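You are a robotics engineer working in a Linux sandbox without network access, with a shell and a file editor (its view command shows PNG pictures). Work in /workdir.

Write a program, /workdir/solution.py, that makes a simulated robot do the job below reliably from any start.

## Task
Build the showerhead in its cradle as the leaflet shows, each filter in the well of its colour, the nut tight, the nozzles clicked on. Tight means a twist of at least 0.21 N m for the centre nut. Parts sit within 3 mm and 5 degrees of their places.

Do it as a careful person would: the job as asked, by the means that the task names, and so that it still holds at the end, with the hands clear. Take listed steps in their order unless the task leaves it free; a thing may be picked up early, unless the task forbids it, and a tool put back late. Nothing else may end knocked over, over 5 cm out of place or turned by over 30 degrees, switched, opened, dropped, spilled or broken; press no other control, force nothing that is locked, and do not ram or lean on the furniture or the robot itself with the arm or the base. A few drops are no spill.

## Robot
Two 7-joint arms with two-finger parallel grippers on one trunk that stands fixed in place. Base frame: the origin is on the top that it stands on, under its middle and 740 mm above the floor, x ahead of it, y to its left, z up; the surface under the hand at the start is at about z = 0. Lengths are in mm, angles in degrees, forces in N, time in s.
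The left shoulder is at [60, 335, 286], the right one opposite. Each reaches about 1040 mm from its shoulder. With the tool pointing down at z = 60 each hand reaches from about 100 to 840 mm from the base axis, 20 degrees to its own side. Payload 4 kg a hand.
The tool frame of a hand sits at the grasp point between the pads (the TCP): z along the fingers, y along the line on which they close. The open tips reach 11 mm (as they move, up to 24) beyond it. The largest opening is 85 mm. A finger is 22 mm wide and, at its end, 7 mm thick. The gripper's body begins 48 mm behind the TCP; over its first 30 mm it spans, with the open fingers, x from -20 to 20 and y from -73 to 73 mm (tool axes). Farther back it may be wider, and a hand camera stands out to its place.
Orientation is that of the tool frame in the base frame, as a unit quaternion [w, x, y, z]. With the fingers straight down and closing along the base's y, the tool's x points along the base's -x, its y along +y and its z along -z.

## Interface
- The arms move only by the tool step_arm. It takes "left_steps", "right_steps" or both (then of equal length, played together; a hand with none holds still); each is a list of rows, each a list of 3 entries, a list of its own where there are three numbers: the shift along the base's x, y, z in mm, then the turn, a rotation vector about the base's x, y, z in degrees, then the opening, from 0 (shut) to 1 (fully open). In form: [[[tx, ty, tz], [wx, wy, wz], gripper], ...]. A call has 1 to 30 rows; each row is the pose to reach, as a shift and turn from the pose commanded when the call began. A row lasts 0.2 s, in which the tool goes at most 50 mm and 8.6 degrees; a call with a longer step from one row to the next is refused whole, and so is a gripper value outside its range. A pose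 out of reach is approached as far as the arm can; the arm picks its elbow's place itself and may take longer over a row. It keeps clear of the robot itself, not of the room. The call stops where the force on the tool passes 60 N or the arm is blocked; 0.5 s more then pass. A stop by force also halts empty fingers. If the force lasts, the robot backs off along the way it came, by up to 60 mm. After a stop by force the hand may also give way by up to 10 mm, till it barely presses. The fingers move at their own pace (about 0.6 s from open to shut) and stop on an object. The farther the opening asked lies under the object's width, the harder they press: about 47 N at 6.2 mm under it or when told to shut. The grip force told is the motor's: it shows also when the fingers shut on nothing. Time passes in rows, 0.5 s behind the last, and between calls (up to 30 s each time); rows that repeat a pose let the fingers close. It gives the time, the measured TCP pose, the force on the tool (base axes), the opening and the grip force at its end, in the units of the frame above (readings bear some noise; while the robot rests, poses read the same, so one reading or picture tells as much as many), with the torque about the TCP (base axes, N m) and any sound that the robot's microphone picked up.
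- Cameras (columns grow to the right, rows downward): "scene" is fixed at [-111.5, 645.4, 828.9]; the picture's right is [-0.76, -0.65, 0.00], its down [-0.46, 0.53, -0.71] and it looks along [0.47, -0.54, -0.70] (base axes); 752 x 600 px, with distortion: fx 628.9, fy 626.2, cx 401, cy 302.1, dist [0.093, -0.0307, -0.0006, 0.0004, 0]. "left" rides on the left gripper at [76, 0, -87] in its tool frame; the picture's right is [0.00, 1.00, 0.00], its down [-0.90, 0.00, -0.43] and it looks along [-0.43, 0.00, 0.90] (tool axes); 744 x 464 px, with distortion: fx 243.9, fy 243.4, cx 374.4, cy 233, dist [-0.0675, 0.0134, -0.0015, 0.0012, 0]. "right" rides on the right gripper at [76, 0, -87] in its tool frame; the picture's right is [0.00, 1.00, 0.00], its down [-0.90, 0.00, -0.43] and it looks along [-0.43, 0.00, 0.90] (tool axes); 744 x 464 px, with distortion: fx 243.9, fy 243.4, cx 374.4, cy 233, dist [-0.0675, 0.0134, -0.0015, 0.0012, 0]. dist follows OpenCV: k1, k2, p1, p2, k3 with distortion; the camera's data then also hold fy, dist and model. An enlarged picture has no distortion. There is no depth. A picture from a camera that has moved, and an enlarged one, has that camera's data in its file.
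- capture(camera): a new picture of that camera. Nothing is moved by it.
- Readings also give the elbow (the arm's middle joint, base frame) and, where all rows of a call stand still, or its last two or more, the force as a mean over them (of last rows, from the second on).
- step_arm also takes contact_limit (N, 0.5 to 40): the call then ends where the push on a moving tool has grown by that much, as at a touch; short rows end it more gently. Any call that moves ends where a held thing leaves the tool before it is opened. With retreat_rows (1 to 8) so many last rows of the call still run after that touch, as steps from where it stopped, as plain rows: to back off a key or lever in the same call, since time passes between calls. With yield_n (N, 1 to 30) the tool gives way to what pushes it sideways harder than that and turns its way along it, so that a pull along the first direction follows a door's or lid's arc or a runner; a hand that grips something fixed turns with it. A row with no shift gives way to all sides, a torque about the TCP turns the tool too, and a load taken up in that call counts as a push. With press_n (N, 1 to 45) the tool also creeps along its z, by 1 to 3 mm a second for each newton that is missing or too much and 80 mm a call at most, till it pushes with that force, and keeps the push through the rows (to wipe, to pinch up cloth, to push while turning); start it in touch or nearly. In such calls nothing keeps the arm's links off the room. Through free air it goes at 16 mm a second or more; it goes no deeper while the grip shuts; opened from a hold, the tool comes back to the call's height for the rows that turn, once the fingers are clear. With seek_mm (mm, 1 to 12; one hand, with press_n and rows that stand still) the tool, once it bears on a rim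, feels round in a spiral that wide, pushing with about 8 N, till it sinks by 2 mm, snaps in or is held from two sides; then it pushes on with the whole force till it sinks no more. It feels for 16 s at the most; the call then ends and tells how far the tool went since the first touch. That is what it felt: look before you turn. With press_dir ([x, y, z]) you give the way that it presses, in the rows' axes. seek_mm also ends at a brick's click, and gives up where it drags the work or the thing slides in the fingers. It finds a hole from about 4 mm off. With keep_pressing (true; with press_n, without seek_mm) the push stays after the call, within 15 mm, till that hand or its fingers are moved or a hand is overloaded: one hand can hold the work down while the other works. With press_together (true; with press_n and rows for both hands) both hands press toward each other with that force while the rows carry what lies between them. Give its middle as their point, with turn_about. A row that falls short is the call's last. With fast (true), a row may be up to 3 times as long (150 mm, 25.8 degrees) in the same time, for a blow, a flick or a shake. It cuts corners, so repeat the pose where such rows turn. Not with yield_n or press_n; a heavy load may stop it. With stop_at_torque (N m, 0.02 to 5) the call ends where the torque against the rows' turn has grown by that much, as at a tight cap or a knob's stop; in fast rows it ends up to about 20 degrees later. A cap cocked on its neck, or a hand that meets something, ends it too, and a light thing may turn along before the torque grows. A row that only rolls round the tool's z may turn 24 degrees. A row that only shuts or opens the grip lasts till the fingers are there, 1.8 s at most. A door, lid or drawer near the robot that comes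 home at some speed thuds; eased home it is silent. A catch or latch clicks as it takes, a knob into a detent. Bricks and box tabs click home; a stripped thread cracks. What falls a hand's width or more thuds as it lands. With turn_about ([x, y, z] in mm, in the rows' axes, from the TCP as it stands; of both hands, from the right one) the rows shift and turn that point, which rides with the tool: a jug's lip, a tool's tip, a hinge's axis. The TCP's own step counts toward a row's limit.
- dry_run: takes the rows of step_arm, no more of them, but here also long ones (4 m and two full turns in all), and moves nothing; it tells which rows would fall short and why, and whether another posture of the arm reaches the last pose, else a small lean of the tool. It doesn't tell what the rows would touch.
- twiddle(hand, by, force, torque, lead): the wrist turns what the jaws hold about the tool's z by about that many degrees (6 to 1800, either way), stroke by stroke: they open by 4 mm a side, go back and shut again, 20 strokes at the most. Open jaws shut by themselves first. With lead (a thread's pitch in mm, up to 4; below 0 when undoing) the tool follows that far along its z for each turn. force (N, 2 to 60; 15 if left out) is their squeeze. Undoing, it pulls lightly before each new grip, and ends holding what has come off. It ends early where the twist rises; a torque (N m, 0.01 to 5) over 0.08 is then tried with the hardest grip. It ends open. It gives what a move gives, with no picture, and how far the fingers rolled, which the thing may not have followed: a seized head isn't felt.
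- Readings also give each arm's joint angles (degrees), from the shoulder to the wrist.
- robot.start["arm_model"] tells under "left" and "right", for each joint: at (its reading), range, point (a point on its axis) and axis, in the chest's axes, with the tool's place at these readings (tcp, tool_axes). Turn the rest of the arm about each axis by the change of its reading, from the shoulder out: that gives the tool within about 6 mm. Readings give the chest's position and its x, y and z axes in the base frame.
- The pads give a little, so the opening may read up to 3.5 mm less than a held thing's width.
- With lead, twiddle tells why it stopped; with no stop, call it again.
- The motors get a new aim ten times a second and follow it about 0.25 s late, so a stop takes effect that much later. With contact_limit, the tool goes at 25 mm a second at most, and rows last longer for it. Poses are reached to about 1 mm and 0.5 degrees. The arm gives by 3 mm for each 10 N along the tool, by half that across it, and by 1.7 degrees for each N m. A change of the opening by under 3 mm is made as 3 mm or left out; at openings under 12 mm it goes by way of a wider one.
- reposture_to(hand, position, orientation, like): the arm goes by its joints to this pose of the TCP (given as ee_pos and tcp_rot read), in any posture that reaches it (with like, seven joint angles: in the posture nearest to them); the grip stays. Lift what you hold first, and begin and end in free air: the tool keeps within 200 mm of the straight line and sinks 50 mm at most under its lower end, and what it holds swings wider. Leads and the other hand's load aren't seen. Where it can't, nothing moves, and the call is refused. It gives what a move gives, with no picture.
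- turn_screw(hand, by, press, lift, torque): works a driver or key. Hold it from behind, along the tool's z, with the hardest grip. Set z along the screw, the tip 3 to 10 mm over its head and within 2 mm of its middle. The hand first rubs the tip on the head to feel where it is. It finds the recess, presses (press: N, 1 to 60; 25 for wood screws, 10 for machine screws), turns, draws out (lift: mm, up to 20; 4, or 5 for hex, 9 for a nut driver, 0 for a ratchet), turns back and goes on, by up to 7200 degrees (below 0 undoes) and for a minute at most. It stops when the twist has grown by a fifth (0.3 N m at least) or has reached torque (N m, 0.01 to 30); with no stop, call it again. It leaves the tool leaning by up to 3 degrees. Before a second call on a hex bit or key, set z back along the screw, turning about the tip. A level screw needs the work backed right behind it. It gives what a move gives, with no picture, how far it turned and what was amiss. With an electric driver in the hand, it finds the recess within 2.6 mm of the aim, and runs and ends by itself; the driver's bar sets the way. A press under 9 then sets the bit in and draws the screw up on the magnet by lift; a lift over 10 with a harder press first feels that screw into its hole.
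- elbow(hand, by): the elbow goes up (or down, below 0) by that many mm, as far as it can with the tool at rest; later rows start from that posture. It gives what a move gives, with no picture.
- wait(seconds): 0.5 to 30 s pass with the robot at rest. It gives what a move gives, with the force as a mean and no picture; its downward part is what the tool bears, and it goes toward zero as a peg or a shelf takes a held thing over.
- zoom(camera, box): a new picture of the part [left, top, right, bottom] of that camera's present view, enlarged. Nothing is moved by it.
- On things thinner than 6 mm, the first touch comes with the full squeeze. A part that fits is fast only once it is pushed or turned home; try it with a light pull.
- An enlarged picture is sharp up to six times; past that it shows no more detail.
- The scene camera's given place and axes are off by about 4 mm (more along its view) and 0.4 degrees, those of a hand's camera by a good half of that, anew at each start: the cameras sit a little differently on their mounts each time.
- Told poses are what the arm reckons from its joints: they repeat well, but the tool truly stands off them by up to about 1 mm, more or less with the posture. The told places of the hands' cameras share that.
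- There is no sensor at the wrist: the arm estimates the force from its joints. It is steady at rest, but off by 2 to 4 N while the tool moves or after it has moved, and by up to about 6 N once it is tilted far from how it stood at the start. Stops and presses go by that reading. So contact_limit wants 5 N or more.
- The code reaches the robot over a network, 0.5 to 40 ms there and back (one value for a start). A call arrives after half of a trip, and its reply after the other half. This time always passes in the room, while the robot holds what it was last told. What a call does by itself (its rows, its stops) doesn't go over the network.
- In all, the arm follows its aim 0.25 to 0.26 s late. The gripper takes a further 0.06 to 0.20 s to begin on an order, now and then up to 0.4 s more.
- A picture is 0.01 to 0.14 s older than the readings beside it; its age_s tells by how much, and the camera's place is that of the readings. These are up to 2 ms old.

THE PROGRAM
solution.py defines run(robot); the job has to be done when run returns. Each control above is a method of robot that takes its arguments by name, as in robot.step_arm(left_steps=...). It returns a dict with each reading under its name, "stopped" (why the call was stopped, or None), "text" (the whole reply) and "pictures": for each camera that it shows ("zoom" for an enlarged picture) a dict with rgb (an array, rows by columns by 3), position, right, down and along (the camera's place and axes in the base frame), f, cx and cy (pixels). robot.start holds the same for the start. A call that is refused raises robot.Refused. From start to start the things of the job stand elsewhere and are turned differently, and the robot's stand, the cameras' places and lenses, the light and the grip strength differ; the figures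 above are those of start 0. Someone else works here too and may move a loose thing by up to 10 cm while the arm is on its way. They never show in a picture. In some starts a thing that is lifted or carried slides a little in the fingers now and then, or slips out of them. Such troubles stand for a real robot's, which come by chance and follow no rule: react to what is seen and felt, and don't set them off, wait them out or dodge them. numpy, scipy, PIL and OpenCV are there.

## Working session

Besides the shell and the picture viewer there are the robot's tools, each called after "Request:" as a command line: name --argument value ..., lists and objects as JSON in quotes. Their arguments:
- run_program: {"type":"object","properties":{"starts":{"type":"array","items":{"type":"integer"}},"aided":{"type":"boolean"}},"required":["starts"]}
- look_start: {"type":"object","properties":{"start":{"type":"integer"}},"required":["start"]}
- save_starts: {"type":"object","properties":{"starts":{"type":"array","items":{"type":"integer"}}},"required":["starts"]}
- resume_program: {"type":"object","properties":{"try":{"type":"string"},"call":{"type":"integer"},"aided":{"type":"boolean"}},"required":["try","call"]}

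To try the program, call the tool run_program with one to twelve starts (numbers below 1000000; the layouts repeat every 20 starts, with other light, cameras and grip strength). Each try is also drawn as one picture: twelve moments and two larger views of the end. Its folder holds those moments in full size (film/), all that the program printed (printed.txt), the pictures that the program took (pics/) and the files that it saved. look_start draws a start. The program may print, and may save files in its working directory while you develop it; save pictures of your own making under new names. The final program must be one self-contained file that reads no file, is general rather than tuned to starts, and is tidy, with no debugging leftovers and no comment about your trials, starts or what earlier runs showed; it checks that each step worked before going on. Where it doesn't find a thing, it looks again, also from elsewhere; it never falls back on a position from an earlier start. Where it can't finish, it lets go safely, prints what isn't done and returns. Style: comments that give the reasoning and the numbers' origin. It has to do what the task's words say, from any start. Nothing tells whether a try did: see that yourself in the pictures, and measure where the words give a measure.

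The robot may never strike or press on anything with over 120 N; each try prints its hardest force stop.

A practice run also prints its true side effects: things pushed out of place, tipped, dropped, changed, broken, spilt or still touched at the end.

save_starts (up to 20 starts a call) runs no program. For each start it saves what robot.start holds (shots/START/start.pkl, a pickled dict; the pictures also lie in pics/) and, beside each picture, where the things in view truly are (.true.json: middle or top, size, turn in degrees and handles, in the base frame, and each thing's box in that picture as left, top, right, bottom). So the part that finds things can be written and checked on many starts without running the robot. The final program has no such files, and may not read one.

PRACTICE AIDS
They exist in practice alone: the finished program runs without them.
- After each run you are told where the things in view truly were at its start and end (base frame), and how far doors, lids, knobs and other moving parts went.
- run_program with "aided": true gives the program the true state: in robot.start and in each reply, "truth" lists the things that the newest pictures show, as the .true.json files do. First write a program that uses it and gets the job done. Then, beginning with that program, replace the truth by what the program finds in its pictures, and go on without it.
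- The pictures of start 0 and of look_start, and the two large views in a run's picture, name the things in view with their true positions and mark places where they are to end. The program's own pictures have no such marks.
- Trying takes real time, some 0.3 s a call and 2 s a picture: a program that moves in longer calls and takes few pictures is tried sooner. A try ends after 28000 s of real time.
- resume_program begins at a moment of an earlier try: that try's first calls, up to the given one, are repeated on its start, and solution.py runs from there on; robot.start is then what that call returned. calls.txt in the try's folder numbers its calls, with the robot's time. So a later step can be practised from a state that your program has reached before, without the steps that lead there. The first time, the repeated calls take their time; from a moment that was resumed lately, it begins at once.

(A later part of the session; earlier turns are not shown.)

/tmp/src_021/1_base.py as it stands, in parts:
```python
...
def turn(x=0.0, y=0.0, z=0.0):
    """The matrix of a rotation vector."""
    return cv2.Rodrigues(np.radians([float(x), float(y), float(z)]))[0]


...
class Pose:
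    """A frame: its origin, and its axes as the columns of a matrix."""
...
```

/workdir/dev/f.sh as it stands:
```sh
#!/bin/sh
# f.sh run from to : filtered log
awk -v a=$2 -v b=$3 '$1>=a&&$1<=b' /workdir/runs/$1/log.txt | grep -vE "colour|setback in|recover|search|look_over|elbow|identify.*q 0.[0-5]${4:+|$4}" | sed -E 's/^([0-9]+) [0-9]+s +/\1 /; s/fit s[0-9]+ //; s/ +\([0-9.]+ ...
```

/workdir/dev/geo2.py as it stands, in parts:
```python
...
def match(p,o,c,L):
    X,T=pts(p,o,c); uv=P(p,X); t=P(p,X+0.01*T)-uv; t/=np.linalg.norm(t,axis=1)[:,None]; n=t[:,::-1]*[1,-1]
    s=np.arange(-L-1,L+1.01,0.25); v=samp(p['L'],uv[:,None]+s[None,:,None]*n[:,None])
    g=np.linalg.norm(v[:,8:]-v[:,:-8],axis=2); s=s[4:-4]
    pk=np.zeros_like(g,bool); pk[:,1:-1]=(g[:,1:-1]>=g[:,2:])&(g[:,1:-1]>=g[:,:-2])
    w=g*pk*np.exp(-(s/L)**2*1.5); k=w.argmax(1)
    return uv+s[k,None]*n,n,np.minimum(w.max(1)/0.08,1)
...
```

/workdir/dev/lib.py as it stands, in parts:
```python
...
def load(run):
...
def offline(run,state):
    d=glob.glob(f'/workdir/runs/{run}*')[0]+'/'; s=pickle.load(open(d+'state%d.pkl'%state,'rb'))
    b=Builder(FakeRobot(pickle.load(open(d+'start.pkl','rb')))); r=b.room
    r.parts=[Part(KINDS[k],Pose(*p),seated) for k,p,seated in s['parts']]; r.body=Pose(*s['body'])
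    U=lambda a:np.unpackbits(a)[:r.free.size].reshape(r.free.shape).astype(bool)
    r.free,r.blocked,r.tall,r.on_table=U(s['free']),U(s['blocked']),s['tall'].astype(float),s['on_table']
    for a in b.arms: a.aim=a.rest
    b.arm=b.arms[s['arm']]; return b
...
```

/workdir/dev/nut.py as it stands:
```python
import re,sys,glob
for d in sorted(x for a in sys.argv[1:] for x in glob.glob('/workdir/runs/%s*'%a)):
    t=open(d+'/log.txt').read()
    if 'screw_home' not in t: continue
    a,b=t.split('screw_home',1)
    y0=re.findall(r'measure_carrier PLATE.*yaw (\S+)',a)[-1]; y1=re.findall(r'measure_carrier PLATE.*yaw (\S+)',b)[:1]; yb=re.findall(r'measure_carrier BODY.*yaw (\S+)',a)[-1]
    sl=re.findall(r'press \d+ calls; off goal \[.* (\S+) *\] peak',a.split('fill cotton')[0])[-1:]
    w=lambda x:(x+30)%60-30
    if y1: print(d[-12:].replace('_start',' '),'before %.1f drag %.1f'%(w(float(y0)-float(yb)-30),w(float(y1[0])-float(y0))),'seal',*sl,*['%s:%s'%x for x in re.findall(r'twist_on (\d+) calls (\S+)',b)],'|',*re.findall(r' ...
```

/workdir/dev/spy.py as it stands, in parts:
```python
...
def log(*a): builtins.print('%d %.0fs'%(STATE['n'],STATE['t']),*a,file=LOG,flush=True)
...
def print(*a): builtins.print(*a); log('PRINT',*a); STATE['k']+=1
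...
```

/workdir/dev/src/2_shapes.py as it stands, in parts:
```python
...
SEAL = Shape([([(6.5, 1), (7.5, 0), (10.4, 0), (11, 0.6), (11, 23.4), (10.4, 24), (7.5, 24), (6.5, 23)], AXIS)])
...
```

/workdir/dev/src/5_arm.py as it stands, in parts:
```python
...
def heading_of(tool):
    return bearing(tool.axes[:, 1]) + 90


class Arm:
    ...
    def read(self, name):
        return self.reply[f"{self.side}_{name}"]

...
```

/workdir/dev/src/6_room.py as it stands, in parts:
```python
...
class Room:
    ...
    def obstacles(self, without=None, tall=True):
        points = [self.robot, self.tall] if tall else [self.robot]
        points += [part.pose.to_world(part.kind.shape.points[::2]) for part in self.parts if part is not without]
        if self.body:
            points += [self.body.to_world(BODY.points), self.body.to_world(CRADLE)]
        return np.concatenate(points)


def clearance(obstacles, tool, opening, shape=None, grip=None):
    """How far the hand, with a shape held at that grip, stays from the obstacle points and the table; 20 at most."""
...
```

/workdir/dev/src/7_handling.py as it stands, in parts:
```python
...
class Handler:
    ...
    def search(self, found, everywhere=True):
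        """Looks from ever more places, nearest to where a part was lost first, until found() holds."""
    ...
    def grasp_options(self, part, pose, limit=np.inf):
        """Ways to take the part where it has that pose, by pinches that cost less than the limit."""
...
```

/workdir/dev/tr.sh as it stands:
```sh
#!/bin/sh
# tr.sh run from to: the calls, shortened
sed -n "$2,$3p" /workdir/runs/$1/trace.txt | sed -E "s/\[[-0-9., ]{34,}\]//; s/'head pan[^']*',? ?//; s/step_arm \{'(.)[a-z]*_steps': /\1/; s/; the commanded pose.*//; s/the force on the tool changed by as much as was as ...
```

```bash
cd /workdir/dev; python3 - <<'E'
import glob,re,collections,numpy as np
D=collections.defaultdict(list)
for f in glob.glob('../runs/02[2-6]_*/log.txt'):
    cur=None
    for l in open(f):
        m=re.match(r'\d+ \d+s take (.*)',l)
        if m: cur=m.group(1).strip()
        m=re.search(r'colour (\w+) r-g (\S+) b-g (\S+) g (\S+) (\S+)',l)
        if m and m.group(5)=='look_closely': D[cur,m.group(1)].append([float(m.group(i)) for i in (2,3,4)])
        elif m and m.group(5) in('read_wells','g'): D['well',m.group(1)].append([float(m.group(i)) for i in (2,3,4)])
for k,v in sorted(D.items(),key=str):
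    v=np.array(v); print(k,len(v),v.min(0),np.median(v,0),v.max(0))
E
grep -n "474\|47[0-4] " ../runs/026_start260/trace.txt | sed -n 1,3p | cut -c1-300; grep FOUND ../runs/026_start260/log.txt | rev | cut -c1-60 | rev; ./f.sh 026_start260 440 2000 'fit|touch' | head -50
```

```text
('carbon filter', 'black') 71 [ 0.   -0.13 23.  ] [ 4.0e-02 -6.0e-02  4.8e+01] [2.4e-01 3.0e-02 7.7e+01]
('centre nut', 'black') 34 [ 0.14 -0.37 43.  ] [ 0.24 -0.27 55.5 ] [ 0.29 -0.14 90.  ]
('centre nut', 'orange') 1 [ 0.31 -0.32 55.  ] [ 0.31 -0.32 55.  ] [ 0.31 -0.32 55.  ]
('citrus filter', 'orange') 39 [ 0.46 -0.7  60.  ] [  0.53  -0.56 102.  ] [  0.62  -0.48 140.  ]
('cotton filter', 'white') 49 [ 1.00e-02 -1.80e-01  1.48e+02] [ 6.00e-02 -1.10e-01  1.78e+02] [ 1.70e-01 -3.00e-02  2.45e+02]
('diffuser disc', 'black') 40 [ 0.11 -0.32 63.  ] [ 0.21  -0.215 83.5  ] [  0.28  -0.16 104.  ]
('diffuser disc', 'white') 4 [  0.15  -0.29 108.  ] [  0.2   -0.22 113.5 ] [  0.25  -0.19 116.  ]
('mineral filter', 'green') 44 [-0.38 -0.61 56.  ] [ -0.33  -0.53 123.  ] [-1.2e-01 -3.6e-01  1.9e+02]
('nozzle', 'teal') 242 [-0.63 -0.17 60.  ] [-5.0e-01 -7.0e-02  8.7e+01] [-2.10e-01  3.00e-02  1.57e+02]
('post seal', 'black') 10 [-0.05  0.18 37.  ] [-0.04  0.19 39.5 ] [-4.0e-02  2.0e-01  4.3e+01]
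('post seal', 'blue') 55 [-0.24  0.24 36.  ] [-0.15  0.36 73.  ] [-2.00e-02  4.30e-01  1.11e+02]
('spray plate', 'black') 27 [ 0.09 -0.23 75.  ] [ 0.18 -0.18 94.  ] [  0.27  -0.12 107.  ]
('spray plate', 'white') 14 [ 6.00e-02 -2.20e-01  1.08e+02] [ 1.15e-01 -1.65e-01  1.19e+02] [ 2.2e-01 -1.2e-01  1.5e+02]
('well', 'black') 36 [-0.   -0.12 29.  ] [ 4.0e-02 -6.0e-02  4.1e+01] [1.3e-01 2.0e-02 6.5e+01]
('well', 'green') 36 [-0.32 -0.48 97.  ] [ -0.25  -0.41 131.5 ] [-1.50e-01 -3.10e-01  1.77e+02]
('well', 'orange') 36 [ 0.39 -0.53 65.  ] [  0.47  -0.39 106.5 ] [  0.56  -0.27 151.  ]
('well', 'white') 36 [ 1.00e-02 -1.60e-01  1.35e+02] [ 5.000e-02 -1.000e-01  1.725e+02] [ 1.60e-01 -1.00e-02  2.31e+02]
(None, 'black') 7 [ 0.11 -0.27 44.  ] [ 0.26 -0.24 70.  ] [ 0.29 -0.2  89.  ]
(None, 'orange') 1 [ 0.3  -0.31 57.  ] [ 0.3  -0.31 57.  ] [ 0.3  -0.31 57.  ]
(None, 'white') 5 [ 1.00e-02 -1.30e-01  2.09e+02] [ 4.00e-02 -8.00e-02  2.25e+02] [ 1.60e-01 -1.00e-02  2.33e+02]
30:30 zoom {'camera': 'left', 'box': [474, 17, 598, 94]} -> 
470:470 zoom {'camera': 'right', 'box': [314, 197, 438, 274]} -> 
471:471 step_arm {'right_steps': (2, [0.6, -1.4, -17.4], [-0.0, 0.1, 0.1], 38.0)} -> 781.4 [369.1, -236.3, 54.8] [0.6, -0.1, -0.4] 38.4 0.0 [169.7, -32.2, 149.0, 129.9, -142.1, -26.5, 128.3] []
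444 chose it right cost 43.3 pinch 33 tilt 44 head 112 open 38 [ 335. -118. 25.] failed 0
449 insert nozzle
449 set_down
460 chose a free spot on the table right cost 50.4 pinch 0 tilt 45 head -40 open 0 [ 324. -211. 27.] failed 0
464 take nozzle
469 chose it right cost 1.6 pinch 0 tilt 0 head 0 open 38 [ 369. -235. 27.] failed 0
474 insert nozzle
492 PRINT nozzle: no hand can get to the showerhead
494 set_down
497 chose a free spot on the table right cost 1.2 pinch 0 tilt 0 head 20 open 0 [ 410. -200. 27.] failed 0
501 take nozzle
504 chose it right cost 0.1 pinch 0 tilt 0 head 15 open 38 [ 410. -200. 27.] failed 0
509 insert nozzle
527 PRINT nozzle: no hand can get to the showerhead
529 set_down
532 chose a free spot on the table right cost 0.1 pinch 0 tilt 0 head 20 open 0 [ 410. -200. 27.] failed 0
536 take nozzle
539 chose it right cost 0.1 pinch 0 tilt 0 head 15 open 38 [ 410. -200. 27.] failed 0
544 insert nozzle
562 PRINT nozzle: no hand can get to the showerhead
564 set_down
567 chose a free spot on the table right cost 0.1 pinch 0 tilt 0 head 20 open 0 [ 410. -200. 27.] failed 0
571 take nozzle
574 chose it right cost 0.1 pinch 0 tilt 0 head 15 open 38 [ 410. -200. 27.] failed 0
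579 insert nozzle
597 PRINT nozzle: no hand can get to the showerhead
599 set_down
602 chose a free spot on the table right cost 0.1 pinch 0 tilt 0 head 20 open 0 [ 410. -200. 27.] failed 0
606 take nozzle
609 chose it right cost 0.1 pinch 0 tilt 0 head 15 open 38 [ 410. -200. 27.] failed 0
614 insert nozzle
632 PRINT nozzle: no hand can get to the showerhead
634 set_down
637 chose a free spot on the table right cost 0.1 pinch 0 tilt 0 head 20 open 0 [ 410. -200. 27.] failed 0
641 take nozzle
644 chose it right cost 0.1 pinch 0 tilt 0 head 15 open 38 [ 411. -200. 27.] failed 0
649 insert nozzle
667 PRINT nozzle: no hand can get to the showerhead
669 set_down
672 chose a free spot on the table right cost 0.1 pinch 0 tilt 0 head 20 open 0 [ 410. -200. 27.] failed 0
676 take nozzle
684 chose it left cost 43.2 pinch 33 tilt 46 head -40 open 38 [ 299. -190. 27.] failed 0
689 insert nozzle
689 set_down
695 chose a free spot on the table left cost 7.0 pinch 0 tilt 45 head 20 open 0 [ 306. -174. 25.] failed 0
699 take nozzle
703 chose it left cost 1.2 pinch 0 tilt 0 head -60 open 38 [ 291. -180. 27.] failed 0
708 insert nozzle
710 chose the showerhead left cost 0.5 pinch 0 tilt 0 head -30 open 0 [289. 18. 89.] failed 0
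716 push_home nozzle nozzlebash: rev: command not found
bash: rev: command not found
```

```bash
cd /workdir/dev; cat > post.py <<'E'
import glob,re,sys,numpy as np
for f in sorted(glob.glob('../runs/%s_*/trace.txt'%sys.argv[1])):
    out=[]
    for side in('left','right'):
        J=[(int(l.split()[0]),eval(m.group(0))) for l in open(f) if side in l[:40] and 'dry_run' not in l[:20] and (m:=re.search(r'\[(-?[0-9.]+, ){6}-?[0-9.]+\]',l))]
        a=[n for n,j in J if abs(j[2])>110]; b=[n for n,j in J if abs(j[4])>110]
        if a or b: out.append((side,'shoulder',a[:1],a[-1:],len(a),'wrist',b[:1],b[-1:],len(b),'end',np.round(J[-1][1]).tolist()))
    if out: print(f.split('/')[2],*out)
E
python3 post.py '02[2-6]'; grep -E "right" ../runs/026_start260/trace.txt | grep -v dry_run | awk '$1>=425&&$1<=475' | sed -E "s/\{.*\} ->//" | cut -c1-150 | grep -v zoom; python3 -c "
import pickle;s=pickle.load(open('../runs/026_start260/start.pkl','rb'));print(s['arm_model']['right']['range'])"
```

```text
022_start233 ('right', 'shoulder', [859], [891], 25, 'wrist', [], [], 0, 'end', [-119.0, 27.0, -132.0, 114.0, 20.0, 85.0, -17.0])
022_start236 ('right', 'shoulder', [422], [543], 94, 'wrist', [], [], 0, 'end', [-118.0, 28.0, -132.0, 114.0, 20.0, 86.0, -18.0])
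025_start261 ('right', 'shoulder', [79], [151], 35, 'wrist', [], [], 0, 'end', [-116.0, 28.0, -131.0, 114.0, 21.0, 86.0, -20.0])
025_start277 ('right', 'shoulder', [19], [463], 60, 'wrist', [], [], 0, 'end', [-123.0, 13.0, -151.0, 141.0, 8.0, 51.0, 12.0])
025_start279 ('left', 'shoulder', [247], [623], 3, 'wrist', [169], [623], 147, 'end', [-88.0, 44.0, -132.0, 113.0, -148.0, -99.0, 132.0]) ('right', 'shoulder', [19], [676], 172, 'wrist', [], [], 0, 'end', [-131.0, 23.0, -136.0, 114.0, 16.0, 83.0, -9.0])
026_start260 ('left', 'shoulder', [], [], 0, 'wrist', [684], [689], 5, 'end', [37.0, -21.0, 35.0, 116.0, 12.0, 82.0, -6.0]) ('right', 'shoulder', [442], [678], 95, 'wrist', [454], [679], 86, 'end', [75.0, -37.0, 44.0, 116.0, -155.0, -92.0, 145.0])
026_start261 ('right', 'shoulder', [79], [595], 138, 'wrist', [], [], 0, 'end', [-108.0, 33.0, -130.0, 114.0, 25.0, 89.0, -28.0])
026_start265 ('left', 'shoulder', [20], [556], 278, 'wrist', [], [], 0, 'end', [-111.0, 31.0, -131.0, 114.0, 23.0, 88.0, -25.0]) ('right', 'shoulder', [634], [634], 1, 'wrist', [576], [634], 36, 'end', [-90.0, 43.0, -131.0, 113.0, -149.0, -97.0, 134.0])
026_start269 ('left', 'shoulder', [20], [877], 252, 'wrist', [], [], 0, 'end', [-126.0, 25.0, -134.0, 114.0, 18.0, 84.0, -13.0])
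026_start270 ('right', 'shoulder', [176], [532], 205, 'wrist', [], [], 0, 'end', [-134.0, 22.0, -137.0, 114.0, 15.0, 82.0, -6.0])
026_start272 ('right', 'shoulder', [288], [290], 3, 'wrist', [], [], 0, 'end', [-122.0, 26.0, -132.0, 114.0, 19.0, 85.0, -16.0])
026_start277 ('right', 'shoulder', [19], [560], 251, 'wrist', [], [], 0, 'end', [-131.0, 23.0, -136.0, 114.0, 16.0, 83.0, -9.0])
439 step_arm  731.8 [281.0, -314.3, 254.1] [-0.6, -1.7, -0.2] 38.0 0.0 [31.9, -20.4, 26.5, 132.4, 4.2, 54.4, 25.3] []
440 step_arm  733.7 [309.1, -245.3, 177.1] [0.8, -1.0, -0.1] 38.0 0.0 [85.5, -18.9, 84.6, 143.6, -11.4, 27.9, 76.4] []
441 elbow  735.3 [309.0, -245.3, 177.2] [1.4, -0.7, -0.9] 38.0 0.2 [80.3, -9.6, 87.8, 143.7, -30.0, 32.8, 98.9] ['right hand out of reach, approached 
442 step_arm  737.1 [330.4, -188.8, 116.2] [0.4, -0.7, -0.3] 38.0 0.1 [126.4, -40.0, 122.9, 137.6, -11.2, 21.8, 105.7] []
443 elbow  739.5 [330.7, -188.9, 116.3] [0.8, -0.7, -1.3] 38.0 0.0 [147.8, -28.3, 156.3, 137.0, -47.3, 35.2, 146.1] ['right hand out of reach, approac
444 step_arm  740.9 [347.1, -146.8, 57.1] [1.9, -1.0, -0.2] 38.0 0.0 [149.8, -51.4, 146.5, 122.7, -25.7, 35.1, 139.2] []
446 step_arm  742.4 [341.4, -134.9, 44.9] [1.9, -0.3, -0.9] 38.0 0.2 [151.0, -53.6, 145.7, 123.8, -26.4, 31.3, 139.4] []
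447 step_arm  744.2 [335.0, -116.3, 25.1] [1.3, -1.9, -1.7] 38.0 0.0 [152.8, -57.6, 144.4, 124.8, -26.9, 25.5, 139.6] []
448 step_arm  745.5 [334.7, -116.3, 25.3] [1.7, -1.9, -1.3] 18.4 46.9 [152.8, -57.6, 144.4, 124.9, -26.9, 25.5, 139.6] []
449 step_arm  746.7 [337.5, -124.6, 33.9] [0.8, -0.1, -1.8] 18.4 46.7 [152.1, -55.7, 145.2, 124.5, -27.1, 28.0, 139.9] []
451 elbow  751.4 [337.5, -124.3, 33.4] [0.3, -0.1, -1.4] 18.4 46.5 [169.8, -49.3, 170.7, 123.9, -53.2, 42.8, 165.9] ['right hand out of reach, approac
452 step_arm  753.2 [334.1, -142.9, 73.2] [0.6, 0.0, -1.6] 18.4 47.0 [154.7, -35.5, 135.9, 142.7, -75.2, 0.6, 144.6] []
453 elbow  755.3 [334.3, -142.6, 73.3] [1.4, -0.7, -1.4] 18.4 47.0 [173.8, -28.6, 163.5, 142.0, -84.1, 17.2, 155.1] ['right hand out of reach, approac
454 step_arm  758.2 [331.6, -163.7, 73.4] [0.6, -0.5, -0.8] 18.4 46.9 [165.3, -37.6, 121.1, 133.6, -119.7, -36.8, 131.8] []
455 elbow  759.5 [331.2, -163.9, 72.9] [-0.2, -2.0, 0.0] 18.4 46.8 [173.6, -31.0, 135.4, 133.6, -130.8, -28.1, 144.4] ['right hand out of reach, appro
456 step_arm  761.3 [327.0, -185.6, 73.4] [0.6, 0.5, -1.4] 18.4 46.9 [162.6, -48.7, 122.3, 116.3, -143.8, -58.1, 123.0] []
457 elbow  762.8 [327.3, -185.7, 72.9] [1.0, 0.0, -1.0] 18.4 47.4 [173.6, -39.6, 142.4, 116.1, -159.4, -50.9, 140.8] ['right hand out of reach, approa
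458 step_arm  764.3 [324.8, -203.7, 72.5] [2.6, 0.6, -0.9] 18.4 46.9 [150.1, -55.3, 129.0, 110.6, -163.1, -60.1, 123.6] []
459 elbow  765.7 [325.0, -203.8, 72.6] [2.7, -0.5, -0.9] 18.4 46.6 [158.0, -48.8, 143.3, 110.3, -175.1, -58.4, 137.4] ['right hand out of reach, appro
460 step_arm  767.2 [322.9, -211.4, 38.7] [0.9, 0.2, -2.1] 18.4 47.2 [145.0, -61.8, 134.8, 110.9, -168.6, -55.2, 126.2] []
462 step_arm  770.0 [322.5, -209.9, 26.0] [1.9, -0.7, -1.2] 18.4 47.1 [141.2, -70.0, 128.3, 108.6, -161.0, -58.5, 119.7] ["stopped in row 7 (right han
463 step_arm  771.1 [321.8, -209.2, 26.0] [1.8, -0.8, -1.8] 32.4 0.1 [141.3, -70.0, 128.3, 108.7, -161.0, -58.3, 119.6] []
464 step_arm  772.5 [347.6, -231.8, 55.7] [1.2, 0.7, -0.3] 32.4 0.0 [136.7, -71.7, 120.3, 103.4, -157.5, -68.5, 115.3] []
466 elbow  774.6 [347.6, -231.5, 55.7] [1.9, -0.2, -0.6] 32.4 0.1 [145.5, -61.2, 139.1, 103.1, -174.7, -65.0, 134.4] ['right hand out of reach, approa
467 step_arm  776.4 [359.0, -233.4, 71.2] [0.5, -0.8, -1.3] 38.4 0.1 [148.7, -51.5, 121.2, 114.2, -145.7, -58.1, 116.0] []
468 elbow  778.4 [359.5, -234.1, 71.0] [1.2, 0.8, -1.3] 38.4 0.0 [169.5, -37.9, 157.2, 113.1, -174.9, -50.5, 148.1] ['right hand out of reach, approac
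469 step_arm  779.9 [368.5, -235.4, 72.5] [0.8, -0.3, -1.2] 38.4 0.0 [169.2, -29.1, 148.5, 129.2, -148.1, -28.8, 133.9] []
471 step_arm  781.4 [369.1, -236.3, 54.8] [0.6, -0.1, -0.4] 38.4 0.0 [169.7, -32.2, 149.0, 129.9, -142.1, -26.5, 128.3] []
472 step_arm  783.1 [369.1, -236.9, 27.1] [0.0, -0.5, 0.9] 38.4 0.0 [168.7, -37.9, 147.1, 131.1, -126.9, -24.7, 113.7] []
473 step_arm  784.3 [368.9, -237.0, 27.1] [0.4, -0.9, 0.3] 19.6 46.5 [168.6, -38.0, 146.9, 131.1, -126.7, -24.8, 114.1] []
474 step_arm  785.4 [369.5, -237.4, 38.9] [-0.7, -1.3, -0.7] 19.6 47.0 [163.8, -38.0, 140.0, 130.8, -125.6, -29.2, 112.5] []
[[-175.0, 175.0], [-126.0, 126.0], [-175.0, 175.0], [2.0, 145.0], [-175.0, 175.0], [-117.0, 117.0], [-175.0, 175.0]]
```

```bash
cd /workdir/dev; grep -n INJECT ../runs/026_start272/log.txt | cut -c1-100; ./f.sh 026_start272 130 300 'identify' | head -70; grep FOUND ../runs/026_start272/log.txt | grep -o "(array.*"
```

```text
326:151 187s INJECT carbon filter row 8 of 16 [298. -73.  88.]
131 touch 10 [485.2, 225.2, 37.1] 42.4
133 insert cotton filter
135 chose the showerhead left cost 0.7 pinch 0 tilt 0 head -45 open 0 [ 343. -122. 55.] failed 0
136 measure_grip FILTER [ 341.8 -121.5 38.5] tilt 0.1 yaw -108.9 q 0.72 grip [-0.4 0. 37.1] swing -0.2
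137 measure_carrier BODY [ 320.8 -100.2 -0. ] tilt 0.1 yaw 0.0 q 0.71
139 touch 8 C [344.2, -123.9, 55.4] 23.9
139 push_home cotton filter cotton filter
142 check FILTER [ 343.8 -123.4 18.9] tilt 0.3 yaw 26.4 q 0.80
142 fill carbon filter
142 take carbon filter
144 chose it left cost 0.1 pinch 0 tilt 0 head -60 open 42 [191. -60. 37.] failed 0
145 look_closely FILTER [191.3 -61.1 0.4] tilt 0.0 yaw -179.2 q 0.89
147 touch 10 [191.2, -61.0, 36.5] 42.4
149 insert carbon filter
151 INJECT carbon filter row 8 of 16 [298. -73. 88.]
153 PRINT carbon filter: injected drop
156 chose a place to look from left cost 0.7 pinch 0 tilt 0 head 270 open 85 [313. -34. 190.] failed 0
163 take carbon filter
167 chose it left cost 106.1 pinch 30 tilt 29 head 200 open 42 [330. -71. 56.] failed 0
168 look_closely FILTER [350.6 -77.8 27. ] tilt 55.4 yaw -157.8 q 0.87
168 look_closely FILTER [338.7 -66.2 24.6] tilt 56.4 yaw -44.7 q 0.25
170 touch 10 C [326.6, -68.8, 67.1] 42.4
170 PRINT carbon filter: a finger met something beside the carbon filter
171 take carbon filter
175 chose it left cost 108.3 pinch 24 tilt 41 head 174 open 42 [324. -80. 52.] failed 0
176 look_closely FILTER [349.9 -77.6 26.7] tilt 55.0 yaw -158.8 q 0.77
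176 look_closely FILTER [347.7 -72. 20.7] tilt 52.2 yaw -96.1 q 0.27
178 touch 10 C [308.6, -86.0, 69.0] 42.4
178 PRINT carbon filter: a finger met something beside the carbon filter
179 take carbon filter
186 chose it left cost 108.6 pinch 33 tilt 24 head 21 open 42 [333. -70. 56.] failed 0
187 look_closely FILTER [350.4 -76.4 27.3] tilt 54.8 yaw -160.2 q 0.83
187 look_closely FILTER [343.9 -64. 31.4] tilt 56.1 yaw -80.3 q 0.19
189 touch 10 C [332.2, -64.9, 68.7] 42.4
189 PRINT carbon filter: a finger met something beside the carbon filter
190 take carbon filter
193 chose it left cost 107.5 pinch 33 tilt 15 head -7 open 42 [335. -81. 58.] failed 0
194 look_closely FILTER [350.5 -76.9 27.6] tilt 54.9 yaw -159.2 q 0.83
194 look_closely FILTER [343.3 -66.3 24.2] tilt 54.6 yaw -43.6 q 0.24
196 touch 10 C [333.1, -88.9, 77.1] 42.4
196 PRINT carbon filter: a finger met something beside the carbon filter
197 take carbon filter
202 chose it left cost 94.7 pinch 0 tilt 54 head 10 open 31 [320. -78. 49.] failed 0
203 look_closely FILTER [348.9 -77. 27.1] tilt 54.8 yaw -160.1 q 0.83
203 look_closely FILTER [341. -67.3 17.8] tilt 56.3 yaw -80.5 q 0.23
205 touch 10 C [293.4, -77.5, 64.7] 31.6
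205 PRINT carbon filter: a finger met something beside the carbon filter
206 take carbon filter
219 chose it right cost 93.1 pinch 0 tilt 54 head 171 open 42 [319. -77. 48.] failed 0
220 look_closely FILTER [349.7 -77.9 27.3] tilt 54.3 yaw -160.5 q 0.92
220 look_closely FILTER [344.7 -69. 28. ] tilt 56.1 yaw -89.7 q 0.29
222 touch 10 C [295.8, -78.6, 64.9] 42.4
222 PRINT carbon filter: a finger met something beside the carbon filter
223 take carbon filter
230 chose it right cost 105.3 pinch 30 tilt 28 head 19 open 42 [330. -71. 56.] failed 0
231 look_closely FILTER [349.7 -76.2 27.4] tilt 54.3 yaw -162.0 q 0.86
231 look_closely FILTER [344.7 -67.5 27.9] tilt 52.3 yaw -98.6 q 0.25
233 touch 10 C [326.4, -65.5, 66.3] 42.4
233 PRINT carbon filter: a finger met something beside the carbon filter
234 take carbon filter
250 chose it right cost 107.3 pinch 30 tilt 28 head 198 open 42 [330. -69. 56.] failed 1
251 look_closely FILTER [350. -76.6 27.2] tilt 53.9 yaw -162.3 q 0.96
251 look_closely FILTER [340.6 -65.9 22.1] tilt 51.5 yaw -77.7 q 0.32
253 touch 10 C [327.1, -66.2, 66.3] 42.4
253 PRINT carbon filter: a finger met something beside the carbon filter
254 take carbon filter
257 chose it right cost 111.8 pinch 33 tilt 14 head 171 open 42 [336. -81. 58.] failed 0
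258 look_closely FILTER [350.3 -76.7 27.3] tilt 53.7 yaw -162.3 q 0.91
258 look_closely FILTER [342. -67.7 19.3] tilt 54.4 yaw -79.6 q 0.30
259 PRINT carbon filter: the right arm fell short
(array([319.6, -99.1,  -0.2]), -0.1)
```

```bash
cd /workdir/dev; cat > /tmp/a.py <<'E'
exec(open('/workdir/dev/lib.py').read())
b=offline('026_start272',sorted(int(f.split('state')[1][:-4]) for f in glob.glob('/workdir/runs/026_start272/state*.pkl'))[-1])
p=[p for p in b.room.parts if p.kind.name=='carbon filter'][0]
p.pose=Pose([350.4,-77.3,27.1],turn(z=-159)@turn(y=55))
ob=b.room.obstacles(p); op=b.grasp_options(p,p.pose)
for o in op: o.gap=min(clearance(ob,t,o.opening) for t in o.poses)
for o in sorted(op,key=lambda o:-o.gap)[:22]: print(o.arm.side,round(o.cost),'pinch',o.pinch.cost,'gap %.1f tilt %d head %d open %d'%(o.gap,180-o.poses[1].tilt,heading_of(o.poses[1]),o.opening),o.poses[1].at.round(0))
E
python3 /tmp/a.py
```

```text
left 107 pinch 66.0 gap 0.8 tilt 37 head 192 open 31 [348. -83.  52.]
right 116 pinch 66.0 gap 0.8 tilt 37 head 192 open 31 [348. -83.  52.]
left 105 pinch 66.0 gap 0.8 tilt 37 head 12 open 31 [348. -83.  52.]
right 106 pinch 66.0 gap 0.8 tilt 37 head 12 open 31 [348. -83.  52.]
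left 127 pinch 60.0 gap 0.2 tilt 5 head 20 open 31 [343. -80.  53.]
right 129 pinch 60.0 gap 0.2 tilt 5 head 20 open 31 [343. -80.  53.]
left 128 pinch 60.0 gap 0.2 tilt 5 head 201 open 31 [343. -80.  53.]
right 137 pinch 60.0 gap 0.2 tilt 5 head 201 open 31 [343. -80.  53.]
left 128 pinch 66.0 gap 0.1 tilt 5 head 201 open 42 [337. -82.  53.]
right 138 pinch 66.0 gap 0.1 tilt 5 head 201 open 42 [337. -82.  53.]
left 128 pinch 66.0 gap 0.1 tilt 5 head 20 open 42 [337. -82.  53.]
right 130 pinch 66.0 gap 0.1 tilt 5 head 20 open 42 [337. -82.  53.]
left 129 pinch 60.0 gap 0.0 tilt 13 head 192 open 31 [344. -84.  52.]
right 139 pinch 60.0 gap 0.0 tilt 13 head 192 open 31 [344. -84.  52.]
left 128 pinch 60.0 gap 0.0 tilt 13 head 12 open 31 [344. -84.  52.]
right 130 pinch 60.0 gap 0.0 tilt 13 head 12 open 31 [344. -84.  52.]
left 131 pinch 66.0 gap -0.4 tilt 13 head 29 open 42 [336. -79.  53.]
right 132 pinch 66.0 gap -0.4 tilt 13 head 29 open 42 [336. -79.  53.]
left 131 pinch 66.0 gap -0.4 tilt 13 head 209 open 42 [336. -79.  53.]
right 140 pinch 66.0 gap -0.4 tilt 13 head 209 open 42 [336. -79.  53.]
left 135 pinch 66.0 gap -0.9 tilt 37 head 12 open 42 [348. -83.  52.]
right 136 pinch 66.0 gap -0.9 tilt 37 head 12 open 42 [348. -83.  52.]
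```

```bash
cd /workdir/dev; ./f.sh 026_start278 36 135 'identify' | head -70; grep -h -B0 "step_arm" ../runs/026_start278/trace.txt | awk '$1>=40&&$1<=62' | sed -E "s/\[[-0-9., ]{34,}\]//" | sed -E "s/step_arm \{'(.)[a-z]*_steps': /\1/; s/\[-?0.[01], -?0.[01], -?0.[01]\]/0/g" | cut -c1-130
```

```text
37 FOUND [('diffuser disc', [374.0, 339.0, -1.0]), ('spray plate', [462.0, -75.0, -0.0]), ('carbon filter', [369.0, 250.0, 0.
37 read_wells
40 chose the bowl left cost 3.1 pinch 0 tilt 0 head 225 open 85 [298. 179. 150.] failed 0
41 measure_carrier BODY [270. 150.3 -0.2] tilt 0.1 yaw -0.0 q 0.85
42 fill post seal
42 take post seal
46 chose it right cost 19.9 pinch 0 tilt 0 head 150 open 40 [ 55. 190. 36.] failed 0
47 look_closely SEAL [ 54.2 195.9 -1.3] tilt 0.1 yaw -12.0 q 0.10
47 PRINT post seal: the post seal is no longer where it was
51 chose a place to look from right cost 0.7 pinch 0 tilt 0 head 90 open 85 [150. -40. 280.] failed 0
56 chose a place to look from left cost 3.5 pinch 0 tilt 0 head 0 open 85 [330. 250. 280.] failed 0
58 take post seal
63 chose it right cost 23.1 pinch 0 tilt 0 head 120 open 40 [ -9. 192. 36.] failed 0
64 look_closely SEAL [-10. 193. 0.8] tilt 0.3 yaw 2.5 q 0.90
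66 touch 10 [-9.8, 193.4, 35.3] 39.8
70 insert post seal
70 PRINT post seal: no hand can get to the showerhead
72 measure_grip SEAL [ -8.3 190.6 41.1] tilt 1.4 yaw 13.1 q 0.71 grip [-3.3 0.1 37.3] swing 1.5
72 measure_grip SEAL [ -9.7 192.8 43.5] tilt 0.5 yaw 3.2 q 0.89 grip [-0.7 0.1 34.9] swing -0.3
72 measure_grip SEAL [-10.7 194.5 45.5] tilt 1.7 yaw 1.4 q 0.79 grip [ 1.3 0.1 32.9] swing -1.6
72 measure_grip SEAL [-10.4 193.5 44.6] tilt 1.1 yaw 4.0 q 0.61 grip [ 0.3 -0.2 33.8] swing -0.9
72 set_down
75 chose a free spot on the table right cost 0.2 pinch 0 tilt 0 head 80 open 21 [210. 21. 35.] failed 0
76 measure_grip SEAL [209. 17.1 9.1] tilt 1.8 yaw -53.0 q 0.82 grip [-3.4 0.1 37.3] swing 1.6
76 measure_grip SEAL [209.5 19.7 11.6] tilt 0.3 yaw -38.4 q 0.90 grip [-0.7 0.1 34.9] swing -0.3
76 measure_grip SEAL [209.8 21.7 13.5] tilt 1.4 yaw -37.5 q 0.80 grip [ 1.3 0.1 32.9] swing -1.6
76 measure_grip SEAL [210.2 24.7 16.4] tilt 3.6 yaw -35.6 q 0.77 grip [ 4.3 -0. 30.1] swing -3.7
77 touch 7 [210.0, 20.3, 35.0] 21.1
79 take post seal
81 chose it right cost 0.1 pinch 0 tilt 0 head 75 open 40 [210. 20. 36.] failed 0
82 look_closely SEAL [210.2 20.7 0.7] tilt 0.4 yaw -30.5 q 0.90
84 touch 10 [209.8, 20.3, 35.9] 40.2
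90 insert post seal
92 chose the showerhead right cost 12.8 pinch 0 tilt 0 head 67 open 21 [270. 150. 53.] failed 0
93 measure_grip SEAL [268.5 152.4 96.4] tilt 0.5 yaw -31.3 q 0.48 grip [ 0.9 -1.4 33.3] swing 0.1
93 measure_grip SEAL [268.7 150.4 93.7] tilt 0.5 yaw -33.8 q 0.50 grip [-0.9 -0.4 36. ] swing -0.8
93 measure_grip SEAL [268.7 150.4 93.8] tilt 0.3 yaw -25.6 q 0.57 grip [-0.9 -0.4 36. ] swing -0.4
93 measure_grip SEAL [268. 147.6 91. ] tilt 1.4 yaw -41.4 q 0.66 grip [-3.7 0.1 38.8] swing 1.1
94 measure_carrier BODY [270.3 151.8 0.3] tilt 0.4 yaw 0.0 q 0.83
96 touch 8 C [271.7, 155.0, 116.6] 20.7
97 PRINT post seal: the post seal has slipped out of the fingers
99 chose a place to look from right cost 0.5 pinch 0 tilt 0 head 45 open 85 [242. 124. 190.] failed 0
103 chose the showerhead right cost 0.3 pinch 0 tilt 0 head 67 open 30 [270. 152. 149.] failed 0
103 push_home post seal post seal
104 check SEAL [272.4 155.9 69.5] tilt 2.3 yaw 33.4 q 0.51
104 check SEAL [271.5 158. 68.2] tilt 5.9 yaw 31.4 q 0.40
104 check SEAL [269.7 156.6 68.6] tilt 6.1 yaw 40.4 q 0.43
104 check SEAL [270.3 154.2 68.7] tilt 7.2 yaw 36.6 q 0.53
104 check SEAL [272.1 152.8 68.4] tilt 8.6 yaw 30.0 q 0.56
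104 check SEAL [273.7 154.5 69.7] tilt 7.1 yaw 16.9 q 0.54
104 check SEAL [273.5 157.1 68.4] tilt 5.2 yaw 32.4 q 0.45
104 check SEAL [269.4 156. 62.1] tilt 14.6 yaw 35.6 q 0.36
104 check SEAL [267.6 155.7 62.4] tilt 14.7 yaw 29.6 q 0.37
104 check SEAL [267.1 157.4 69.3] tilt 13.3 yaw 46.2 q 0.40
104 check SEAL [267.1 154.7 69. ] tilt 13.5 yaw 42.4 q 0.49
104 check SEAL [268.2 153. 70.4] tilt 14.7 yaw 38.9 q 0.63
104 check SEAL [269. 150.5 69.3] tilt 17.3 yaw 30.1 q 0.79
104 PRINT post seal: the post seal has missed its seat
104 take post seal
106 chose it right cost 8.0 pinch 0 tilt 17 head 63 open 40 [274. 160. 104.] failed 0
107 look_closely SEAL [270.4 151.1 69.3] tilt 15.1 yaw 28.5 q 0.93
109 touch 10 [273.3, 160.3, 103.5] 39.8
113 insert post seal
115 chose the showerhead right cost 13.5 pinch 0 tilt 0 head 67 open 21 [270. 152. 54.] failed 0
116 measure_grip SEAL [270.2 150.3 93.9] tilt 3.3 yaw 32.5 q 0.90 grip [-1.4 0.2 36.3] swing 3.4
116 measure_grip SEAL [270.9 152.2 95.9] tilt 2.0 yaw 38.8 q 0.82 grip [ 0.6 0.1 34.3] swing 2.0
116 measure_grip SEAL [271.9 155. 98.6] tilt 0.5 yaw 37.6 q 0.76 grip [ 3.6 -0. 31.6] swing -0.4
116 measure_grip SEAL [272.9 157.4 101.2] tilt 2.5 yaw 36.6 q 0.74 grip [ 6.2 -0.1 29.1] swing -2.3
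117 measure_carrier BODY [264.7 150.1 1.6] tilt 0.1 yaw 2.6 q 0.42
117 measure_carrier BODY [264.1 149. 0.4] tilt 0.1 yaw 4.0 q 0.43
40 l(20, [40.0, -205.2, -180.2], [-0.0, -0.0, -135.0], 85.0)} -> 58.0 [297.6, 179.1, 150.0] [1.0, 0.4, 0.0] 85.0 0.0  []
44 l(19, [-40.0, 205.5, 180.0], [0.1, 0.0, 135.0], 85.0)} -> 66.9 [257.4, 384.8, 329.9] [-0.5, 0.6, -0.8] 85.0 0.2  []
46 r(22, [-201.6, 575.1, -249.0], [0.0, 0.0, 150.0], 40.0)} -> 71.9 [54.7, 190.2, 80.8] [1.6, -2.0, -0.6] 39.8 0.0  []
48 r(3, [-0.0, 0.0, 30.0], 0, 40.0)} -> 73.4 [55.6, 190.5, 111.5] [-1.0, -2.9, -0.4] 39.8 0.0  []
51 r(10, [95.0, -230.2, 168.9], [0.1, 0.1, -60.1], 85.0)} -> 78.1 [150.6, -40.6, 280.2] [0.0, 0.0, 0.3] 85.0 0.0  []
54 r(14, [106.4, -345.2, 49.9], [-0.0, 0.0, -90.0], 85.0)} -> 82.3 [256.8, -385.3, 330.1] [0.4, -2.0, 0.1] 85.0 0.1  []
56 l(6, [72.2, -134.7, -50.0], 0, 85.0)} -> 84.1 [330.0, 249.4, 280.0] [0.8, 0.6, 0.1] 85.0 0.1  []
60 l(6, [-72.1, 134.8, 50.0], 0, 85.0)} -> 88.7 [257.2, 385.4, 329.9] [-0.4, 0.0, -0.3] 85.0 0.2  []
```

```bash
cd /workdir/dev; cat > seal.py <<'E'
import glob,re,sys
for d in sorted(glob.glob('../runs/%s_*'%sys.argv[1])):
    L=open(d+'/log.txt').read().split('\n'); T=open(d+'/trace.txt').read().split('\n')
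    ins=[int(l.split()[0]) for l in L if l.endswith('insert post seal')][:1]
    for n in ins:
        seq=[]
        for l in T[n-12:n-1]:
            m=re.search(r"\(2, \[-?0.0, -?0.0, -?0.0\], \[.*?\], ([0-9.]+)\)\} -> \S+ \[.*?\] \[.*?\] (\S+) (\S+)",l)
            if m and float(m.group(1))<23: seq.append('/'.join(m.groups()))
        g=[re.search(r'q (\S+) grip (.*) \(',l).group(1,2) for l in L if 'measure_grip SEAL' in l and n<int(l.split()[0])<n+6]
        after=[re.search(r"\] (\S+ \S+) \[",l.split('->')[1]).group(1) for l in T[n:n+4] if 'step_arm' in l[:16]][:1]
        print(d[-12:].replace('_start',' '),*seq,'|',*after,max(g) if g else '')
E
python3 seal.py '02[2-46]' | cut -c1-150
```

```text
022 232 21.4/22.1/0.1 21.0/20.7/0.2 20.6/20.7/0.1 20.2/20.4/1.5 | 20.4 1.3 ('0.79', '[-0.3  0.1 36.3] swing 0.1')
022 233 21.4/21.6/0.2 21.0/21.2/1.1 | 21.2 1.4 ('0.81', '[-0.6  0.1 36.4] swing -0.1')
022 234 21.4/21.4/0.1 21.0/20.7/0.9 | 20.7 1.3 ('0.85', '[-0.7  0.1 36.4] swing -0.0')
022 235 21.4/21.9/0.5 21.0/21.2/1.2 | 21.2 1.3 ('0.91', '[ 3.   0.1 35.1] swing -14.9')
022 236 21.4/21.6/1.1 | 21.6 0.9 ('0.91', '[ 2.4  0.1 36. ] swing -14.7')
022 237 21.4/21.4/0.2 21.0/21.1/1.5 | 21.1 1.4 ('0.87', '[ 0.4  0.  36. ] swing 0.0')
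022 238 21.4/21.5/0.4 21.0/21.2/0.9 | 21.2 1.6 ('0.88', '[-0.2  0.  36.5] swing -0.0')
022 239 21.4/21.9/0.5 21.0/21.3/1.4 | 21.3 0.6 ('0.86', '[-0.8  0.1 36.3] swing -0.0')
022 243 21.4/21.7/0.0 21.0/21.3/1.1 | 21.3 1.1 ('0.79', '[-0.6  0.  36.3] swing -0.0')
022 245 21.4/21.6/1.0 | 21.6 1.1 ('0.87', '[ 1.9  0.  36.3] swing -14.7')
022 247 21.4/21.7/0.1 21.0/21.1/0.8 20.6/21.1/0.3 20.2/20.5/1.5 | 20.5 1.1 ('0.78', '[-0.7 -0.  36.6] swing -0.3')
022 249 21.4/22.0/0.1 21.0/21.3/1.6 | 21.3 1.3 ('0.89', '[ 3.7  0.1 36.3] swing -15.1')
026 260 21.4/21.6/0.1 21.0/21.6/0.0 20.6/20.4/0.0 20.2/20.4/0.0 19.8/20.0/1.5 | 20.0 1.3 ('0.81', '[-0.1  0.1 35.8] swing -0.2')
026 261 21.4/22.0/0.1 21.0/21.2/1.2 | 21.2 1.1 ('0.89', '[-0.4  0.  36.3] swing -0.1')
026 264 21.4/22.0/0.4 21.0/21.1/1.4 | 21.1 0.9 ('0.86', '[ 0.   0.  36.5] swing 0.2')
026 265 21.4/22.0/1.0 | 22.0 1.0 ('0.91', '[ 2.6  0.  36. ] swing -15.2')
026 266 21.4/21.1/1.0 | 21.1 0.8 ('0.88', '[-1.2  0.  35.6] swing -0.3')
026 267 21.4/21.6/0.1 21.0/21.2/1.1 | 21.2 0.6 
026 269 21.4/21.3/0.1 21.0/21.3/0.0 20.6/20.4/0.9 | 20.4 1.1 
026 270 21.4/21.6/1.1 | 21.6 0.6 ('0.82', '[-0.7  0.1 37.5] swing 0.2')
026 272 21.4/22.0/1.4 | 22.0 1.3 ('0.88', '[ 3.3  0.  35.8] swing -15.3')
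026 275 21.4/22.1/0.2 21.0/21.1/1.3 | 21.1 0.8 ('0.89', '[ 2.9  0.  35.7] swing -15.1')
026 277 21.4/21.6/0.6 21.0/21.3/1.2 | 21.3 1.0 ('0.87', '[-1.3  0.  36.1] swing 0.1')
026 278 21.4/21.8/0.8 21.0/21.1/1.3 | 21.1 1.5 ('0.89', '[-0.7  0.1 34.9] swing -0.3')
```

```bash
cd /workdir/dev; W=150 ./tr.sh 026_start278 84 97 | grep -v zoom; ./f.sh 026_start278 117 150 'identify' | head -24
```

```text
84 r(6, [0.1, -0.0, -27.9], 0, 40.0), 'contact_limit': 10} -> 133.4 [209.8, 20.3, 35.9] [-0.6, -2.3, -0.3] 40.2 0.0 
85 r(2, 0, 0, 21.4)} -> 134.7 [209.9, 20.3, 36.0] [0.7, -2.4, -0.7] 21.4 0.7 
86 r(2, 0, 0, 26.0)} -> 135.8 [209.8, 20.3, 36.0] [0.6, -2.4, -1.0] 26.5 0.0 
87 r(2, 0, 0, 21.0)} -> 137.0 [209.8, 20.3, 35.9] [0.6, -2.3, -1.0] 21.8 0.7 
88 r(2, 0, 0, 25.6)} -> 137.9 [209.8, 20.3, 35.9] [0.6, -2.3, -1.0] 25.7 0.0 
89 r(2, 0, 0, 20.6)} -> 139.1 [209.9, 20.3, 36.0] [0.7, -2.2, -0.5] 19.1 6.4 
90 r(3, [0.0, 0.0, 12.0], 0, 20.6)} -> 140.2 [210.0, 20.8, 48.2] [0.7, -1.6, -1.0] 19.1 6.6 
91 dry_run {'right_steps': (7, [60.0, 129.8, 5.2], [-0.3, 0.2, -8.3], 20.6)} -> ['every row is in reach']
92 r(6, [60.0, 129.8, 82.2], [-0.3, 0.2, -8.3], 20.6)} -> 142.2 [269.7, 151.2, 130.2] [-0.1, -0.4, 1.5] 19.1 6.4 
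95 r(1, [1.4, 3.8, -5.4], [1.3, -0.6, 0.1], 20.6)} -> 146.0 [271.3, 154.0, 124.6] [-1.2, -0.3, 2.5] 19.1 6.3 
96 r(7, [0.0, 0.1, -20.9], 0, 20.6), 'contact_limit': 8} -> 147.7 [271.7, 155.0, 116.6] [0.0, -0.6, 0.1] 20.7 0.0  ["stopped in row 6 (right hand): co
97 r(3, [0.0, 0.1, 17.3], 0, 20.6)} -> 148.8 [271.6, 154.5, 134.7] [-1.1, -1.6, -1.4] 20.7 0.0 
117 measure_carrier BODY [264.7 150.1 1.6] tilt 0.1 yaw 2.6 q 0.42
117 measure_carrier BODY [264.1 149. 0.4] tilt 0.1 yaw 4.0 q 0.43
117 PRINT post seal: the showerhead cannot be made out
118 measure_grip SEAL [270.1 150.3 94.2] tilt 3.4 yaw 31.5 q 0.90 grip [-1.5 0.2 36.4] swing 3.4
118 measure_grip SEAL [270.9 152.3 96.2] tilt 2.0 yaw 33.0 q 0.82 grip [ 0.6 0.2 34.3] swing 2.1
118 measure_grip SEAL [271.9 154.7 98.7] tilt 0.6 yaw 33.5 q 0.77 grip [ 3.3 0.2 31.9] swing -0.0
118 measure_grip SEAL [272.9 157.2 101.2] tilt 2.1 yaw 35.4 q 0.74 grip [ 5.9 0.1 29.4] swing -2.0
118 set_down
120 chose a free spot on the table right cost 0.1 pinch 0 tilt 3 head 60 open 21 [230. 19. 36.] failed 0
122 chose a place to look from right cost 0.4 pinch 0 tilt 0 head 45 open 85 [202. -9. 190.] failed 0
131 chose a place to look from right cost 0.5 pinch 0 tilt 0 head 45 open 85 [142. 31. 250.] failed 0
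138 take post seal
141 chose it right cost 7.3 pinch 0 tilt 15 head 56 open 40 [245. 104. 125.] failed 0
142 look_closely SEAL [248.6 95.1 89.1] tilt 15.6 yaw 144.8 q 0.85
144 touch 10 [244.6, 103.9, 123.9] 39.8
148 insert post seal
150 chose the showerhead right cost 13.7 pinch 0 tilt 0 head 67 open 21 [270. 152. 54.] failed 0
150 PRINT post seal: the post seal has slipped out of the fingers
```

```bash
cd /workdir/dev; python3 nut.py 026 | cut -c1-200; n=$(grep -m1 "fill centre nut" ../runs/026_start265/log.txt | cut -d' ' -f1); W=170 ./f.sh 026_start265 $((n-6)) $((n+85)) 'identify|measure_grip' | head -48
```

```text
026 260 before -0.2 drag -0.2 seal 3.2 6:0.2 14:0.23 8:0.53 | 2 2
026 261 before -0.1 drag -0.2 seal 3.4 14:0.3 | 2
026 264 before 0.2 drag -0.8 seal 3.1 14:0.12 9:0.25 6:0.41 | 2 2
026 265 before 0.0 drag -12.0 seal 3.1 14:0.47 | 179
026 266 before -0.1 drag 0.0 seal 3.3 6:0.32 | 2
026 269 before -0.1 drag -0.7 seal 3.4 7:0.35 | 2
026 270 before 0.5 drag -0.3 seal 3. 14:0.28 | 2
026 275 before 0.1 drag 0.4 seal 2.9 14:0.24 6:0.25 9:0.31 | 2 1
026 277 before -0.1 drag -1.2 seal 3.2 6:0.27 14:0.28 | 2
026 278 before 0.1 drag -0.1 seal 4.1 14:0.32 | 2
292 touch 8 C [269.3, 97.8, 87.7] 25.2
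292 push_home spray plate spray plate
295 check PLATE [270. 97.5 37.9] tilt 0.3 yaw 30.6 q 0.73
295 fill centre nut
295 take centre nut
297 chose it left cost 1.3 pinch 0 tilt 0 head 270 open 46 [406. 264. 27.] failed 0
298 look_closely NUT [406.8 265.2 -0.2] tilt 0.1 yaw 8.9 q 0.89
298 look_closely NUT [406.8 262.8 17.7] tilt 180.0 yaw 1.2 q 0.54
300 touch 10 [406.3, 265.2, 27.1] 46.4
302 insert centre nut
304 INJECT centre nut row 2 of 8 [384. 237. 56.]
306 PRINT centre nut: injected drop
310 chose a place to look from left cost 0.8 pinch 0 tilt 0 head -45 open 85 [333. 238. 190.] failed 0
319 chose a place to look from left cost 0.4 pinch 0 tilt 0 head -45 open 85 [273. 278. 250.] failed 0
326 chose a place to look from left cost 0.4 pinch 0 tilt 0 head -45 open 85 [342. 278. 280.] failed 0
329 chose a place to look from left cost 0.4 pinch 0 tilt 0 head -45 open 85 [342. 28. 280.] failed 0
332 chose a place to look from left cost 0.4 pinch 0 tilt 0 head 45 open 85 [342. 472. 280.] failed 0
335 chose a place to look from left cost 0.5 pinch 0 tilt 0 head -45 open 85 [122. 28. 280.] failed 0
338 chose a place to look from left cost 3.2 pinch 0 tilt 0 head -45 open 85 [562. 28. 280.] failed 0
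340 take centre nut
340 PRINT centre nut: the centre nut was not reached (no clear way for the left hand)
342 chose a place to look from left cost 0.5 pinch 0 tilt 0 head 0 open 85 [275. 278. 250.] failed 0
344 take centre nut
346 chose it left cost 1.7 pinch 0 tilt 0 head 30 open 46 [373. 239. 27.] failed 0
347 look_closely NUT [373.1 239.4 0.2] tilt 0.1 yaw -9.9 q 0.88
347 look_closely NUT [375.1 240.6 18. ] tilt 179.9 yaw 5.0 q 0.58
349 touch 10 [373.1, 239.4, 27.0] 46.4
351 insert centre nut
354 chose the showerhead left cost 0.5 pinch 0 tilt 0 head -18 open 0 [270. 98. 100.] failed 0
356 measure_carrier PLATE [270.2 97.9 37.8] tilt 0.2 yaw 30.6 q 0.69
358 touch 8 C [270.8, 98.5, 108.3] 27.6
358 screw_home centre nut centre nut
359 twiddle None 540.0 [271.4, 99.1, 110.5] [0.0, -0.05, -0.12]
361 check NUT [271.1 99. 79.2] tilt 0.7 yaw 59.6 q 0.85
363 twiddle None 540.0 [270.5, 100.1, 104.6] [-0.18, -0.03, -0.09]
365 check NUT [270.7 99.4 76.9] tilt 0.4 yaw 63.3 q 0.81
367 twiddle None 540.0 [271.1, 100.1, 102.2] [-0.05, 0.0, -0.05]
369 check NUT [270.9 100. 75. ] tilt 0.7 yaw 72.0 q 0.80
371 twiddle None 540.0 [270.7, 100.5, 100.2] [0.12, -0.09, 0.01]
373 check NUT [270.7 100. 73.2] tilt 0.4 yaw 71.7 q 0.81
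375 twiddle the twist at the wrist rose to the torque asked for 179.0 [271.5, 101.2, 99.7] [-0.03, 0.06, -0.05]
377 check NUT [270.3 100. 72.7] tilt 0.2 yaw 69.0 q 0.85
```

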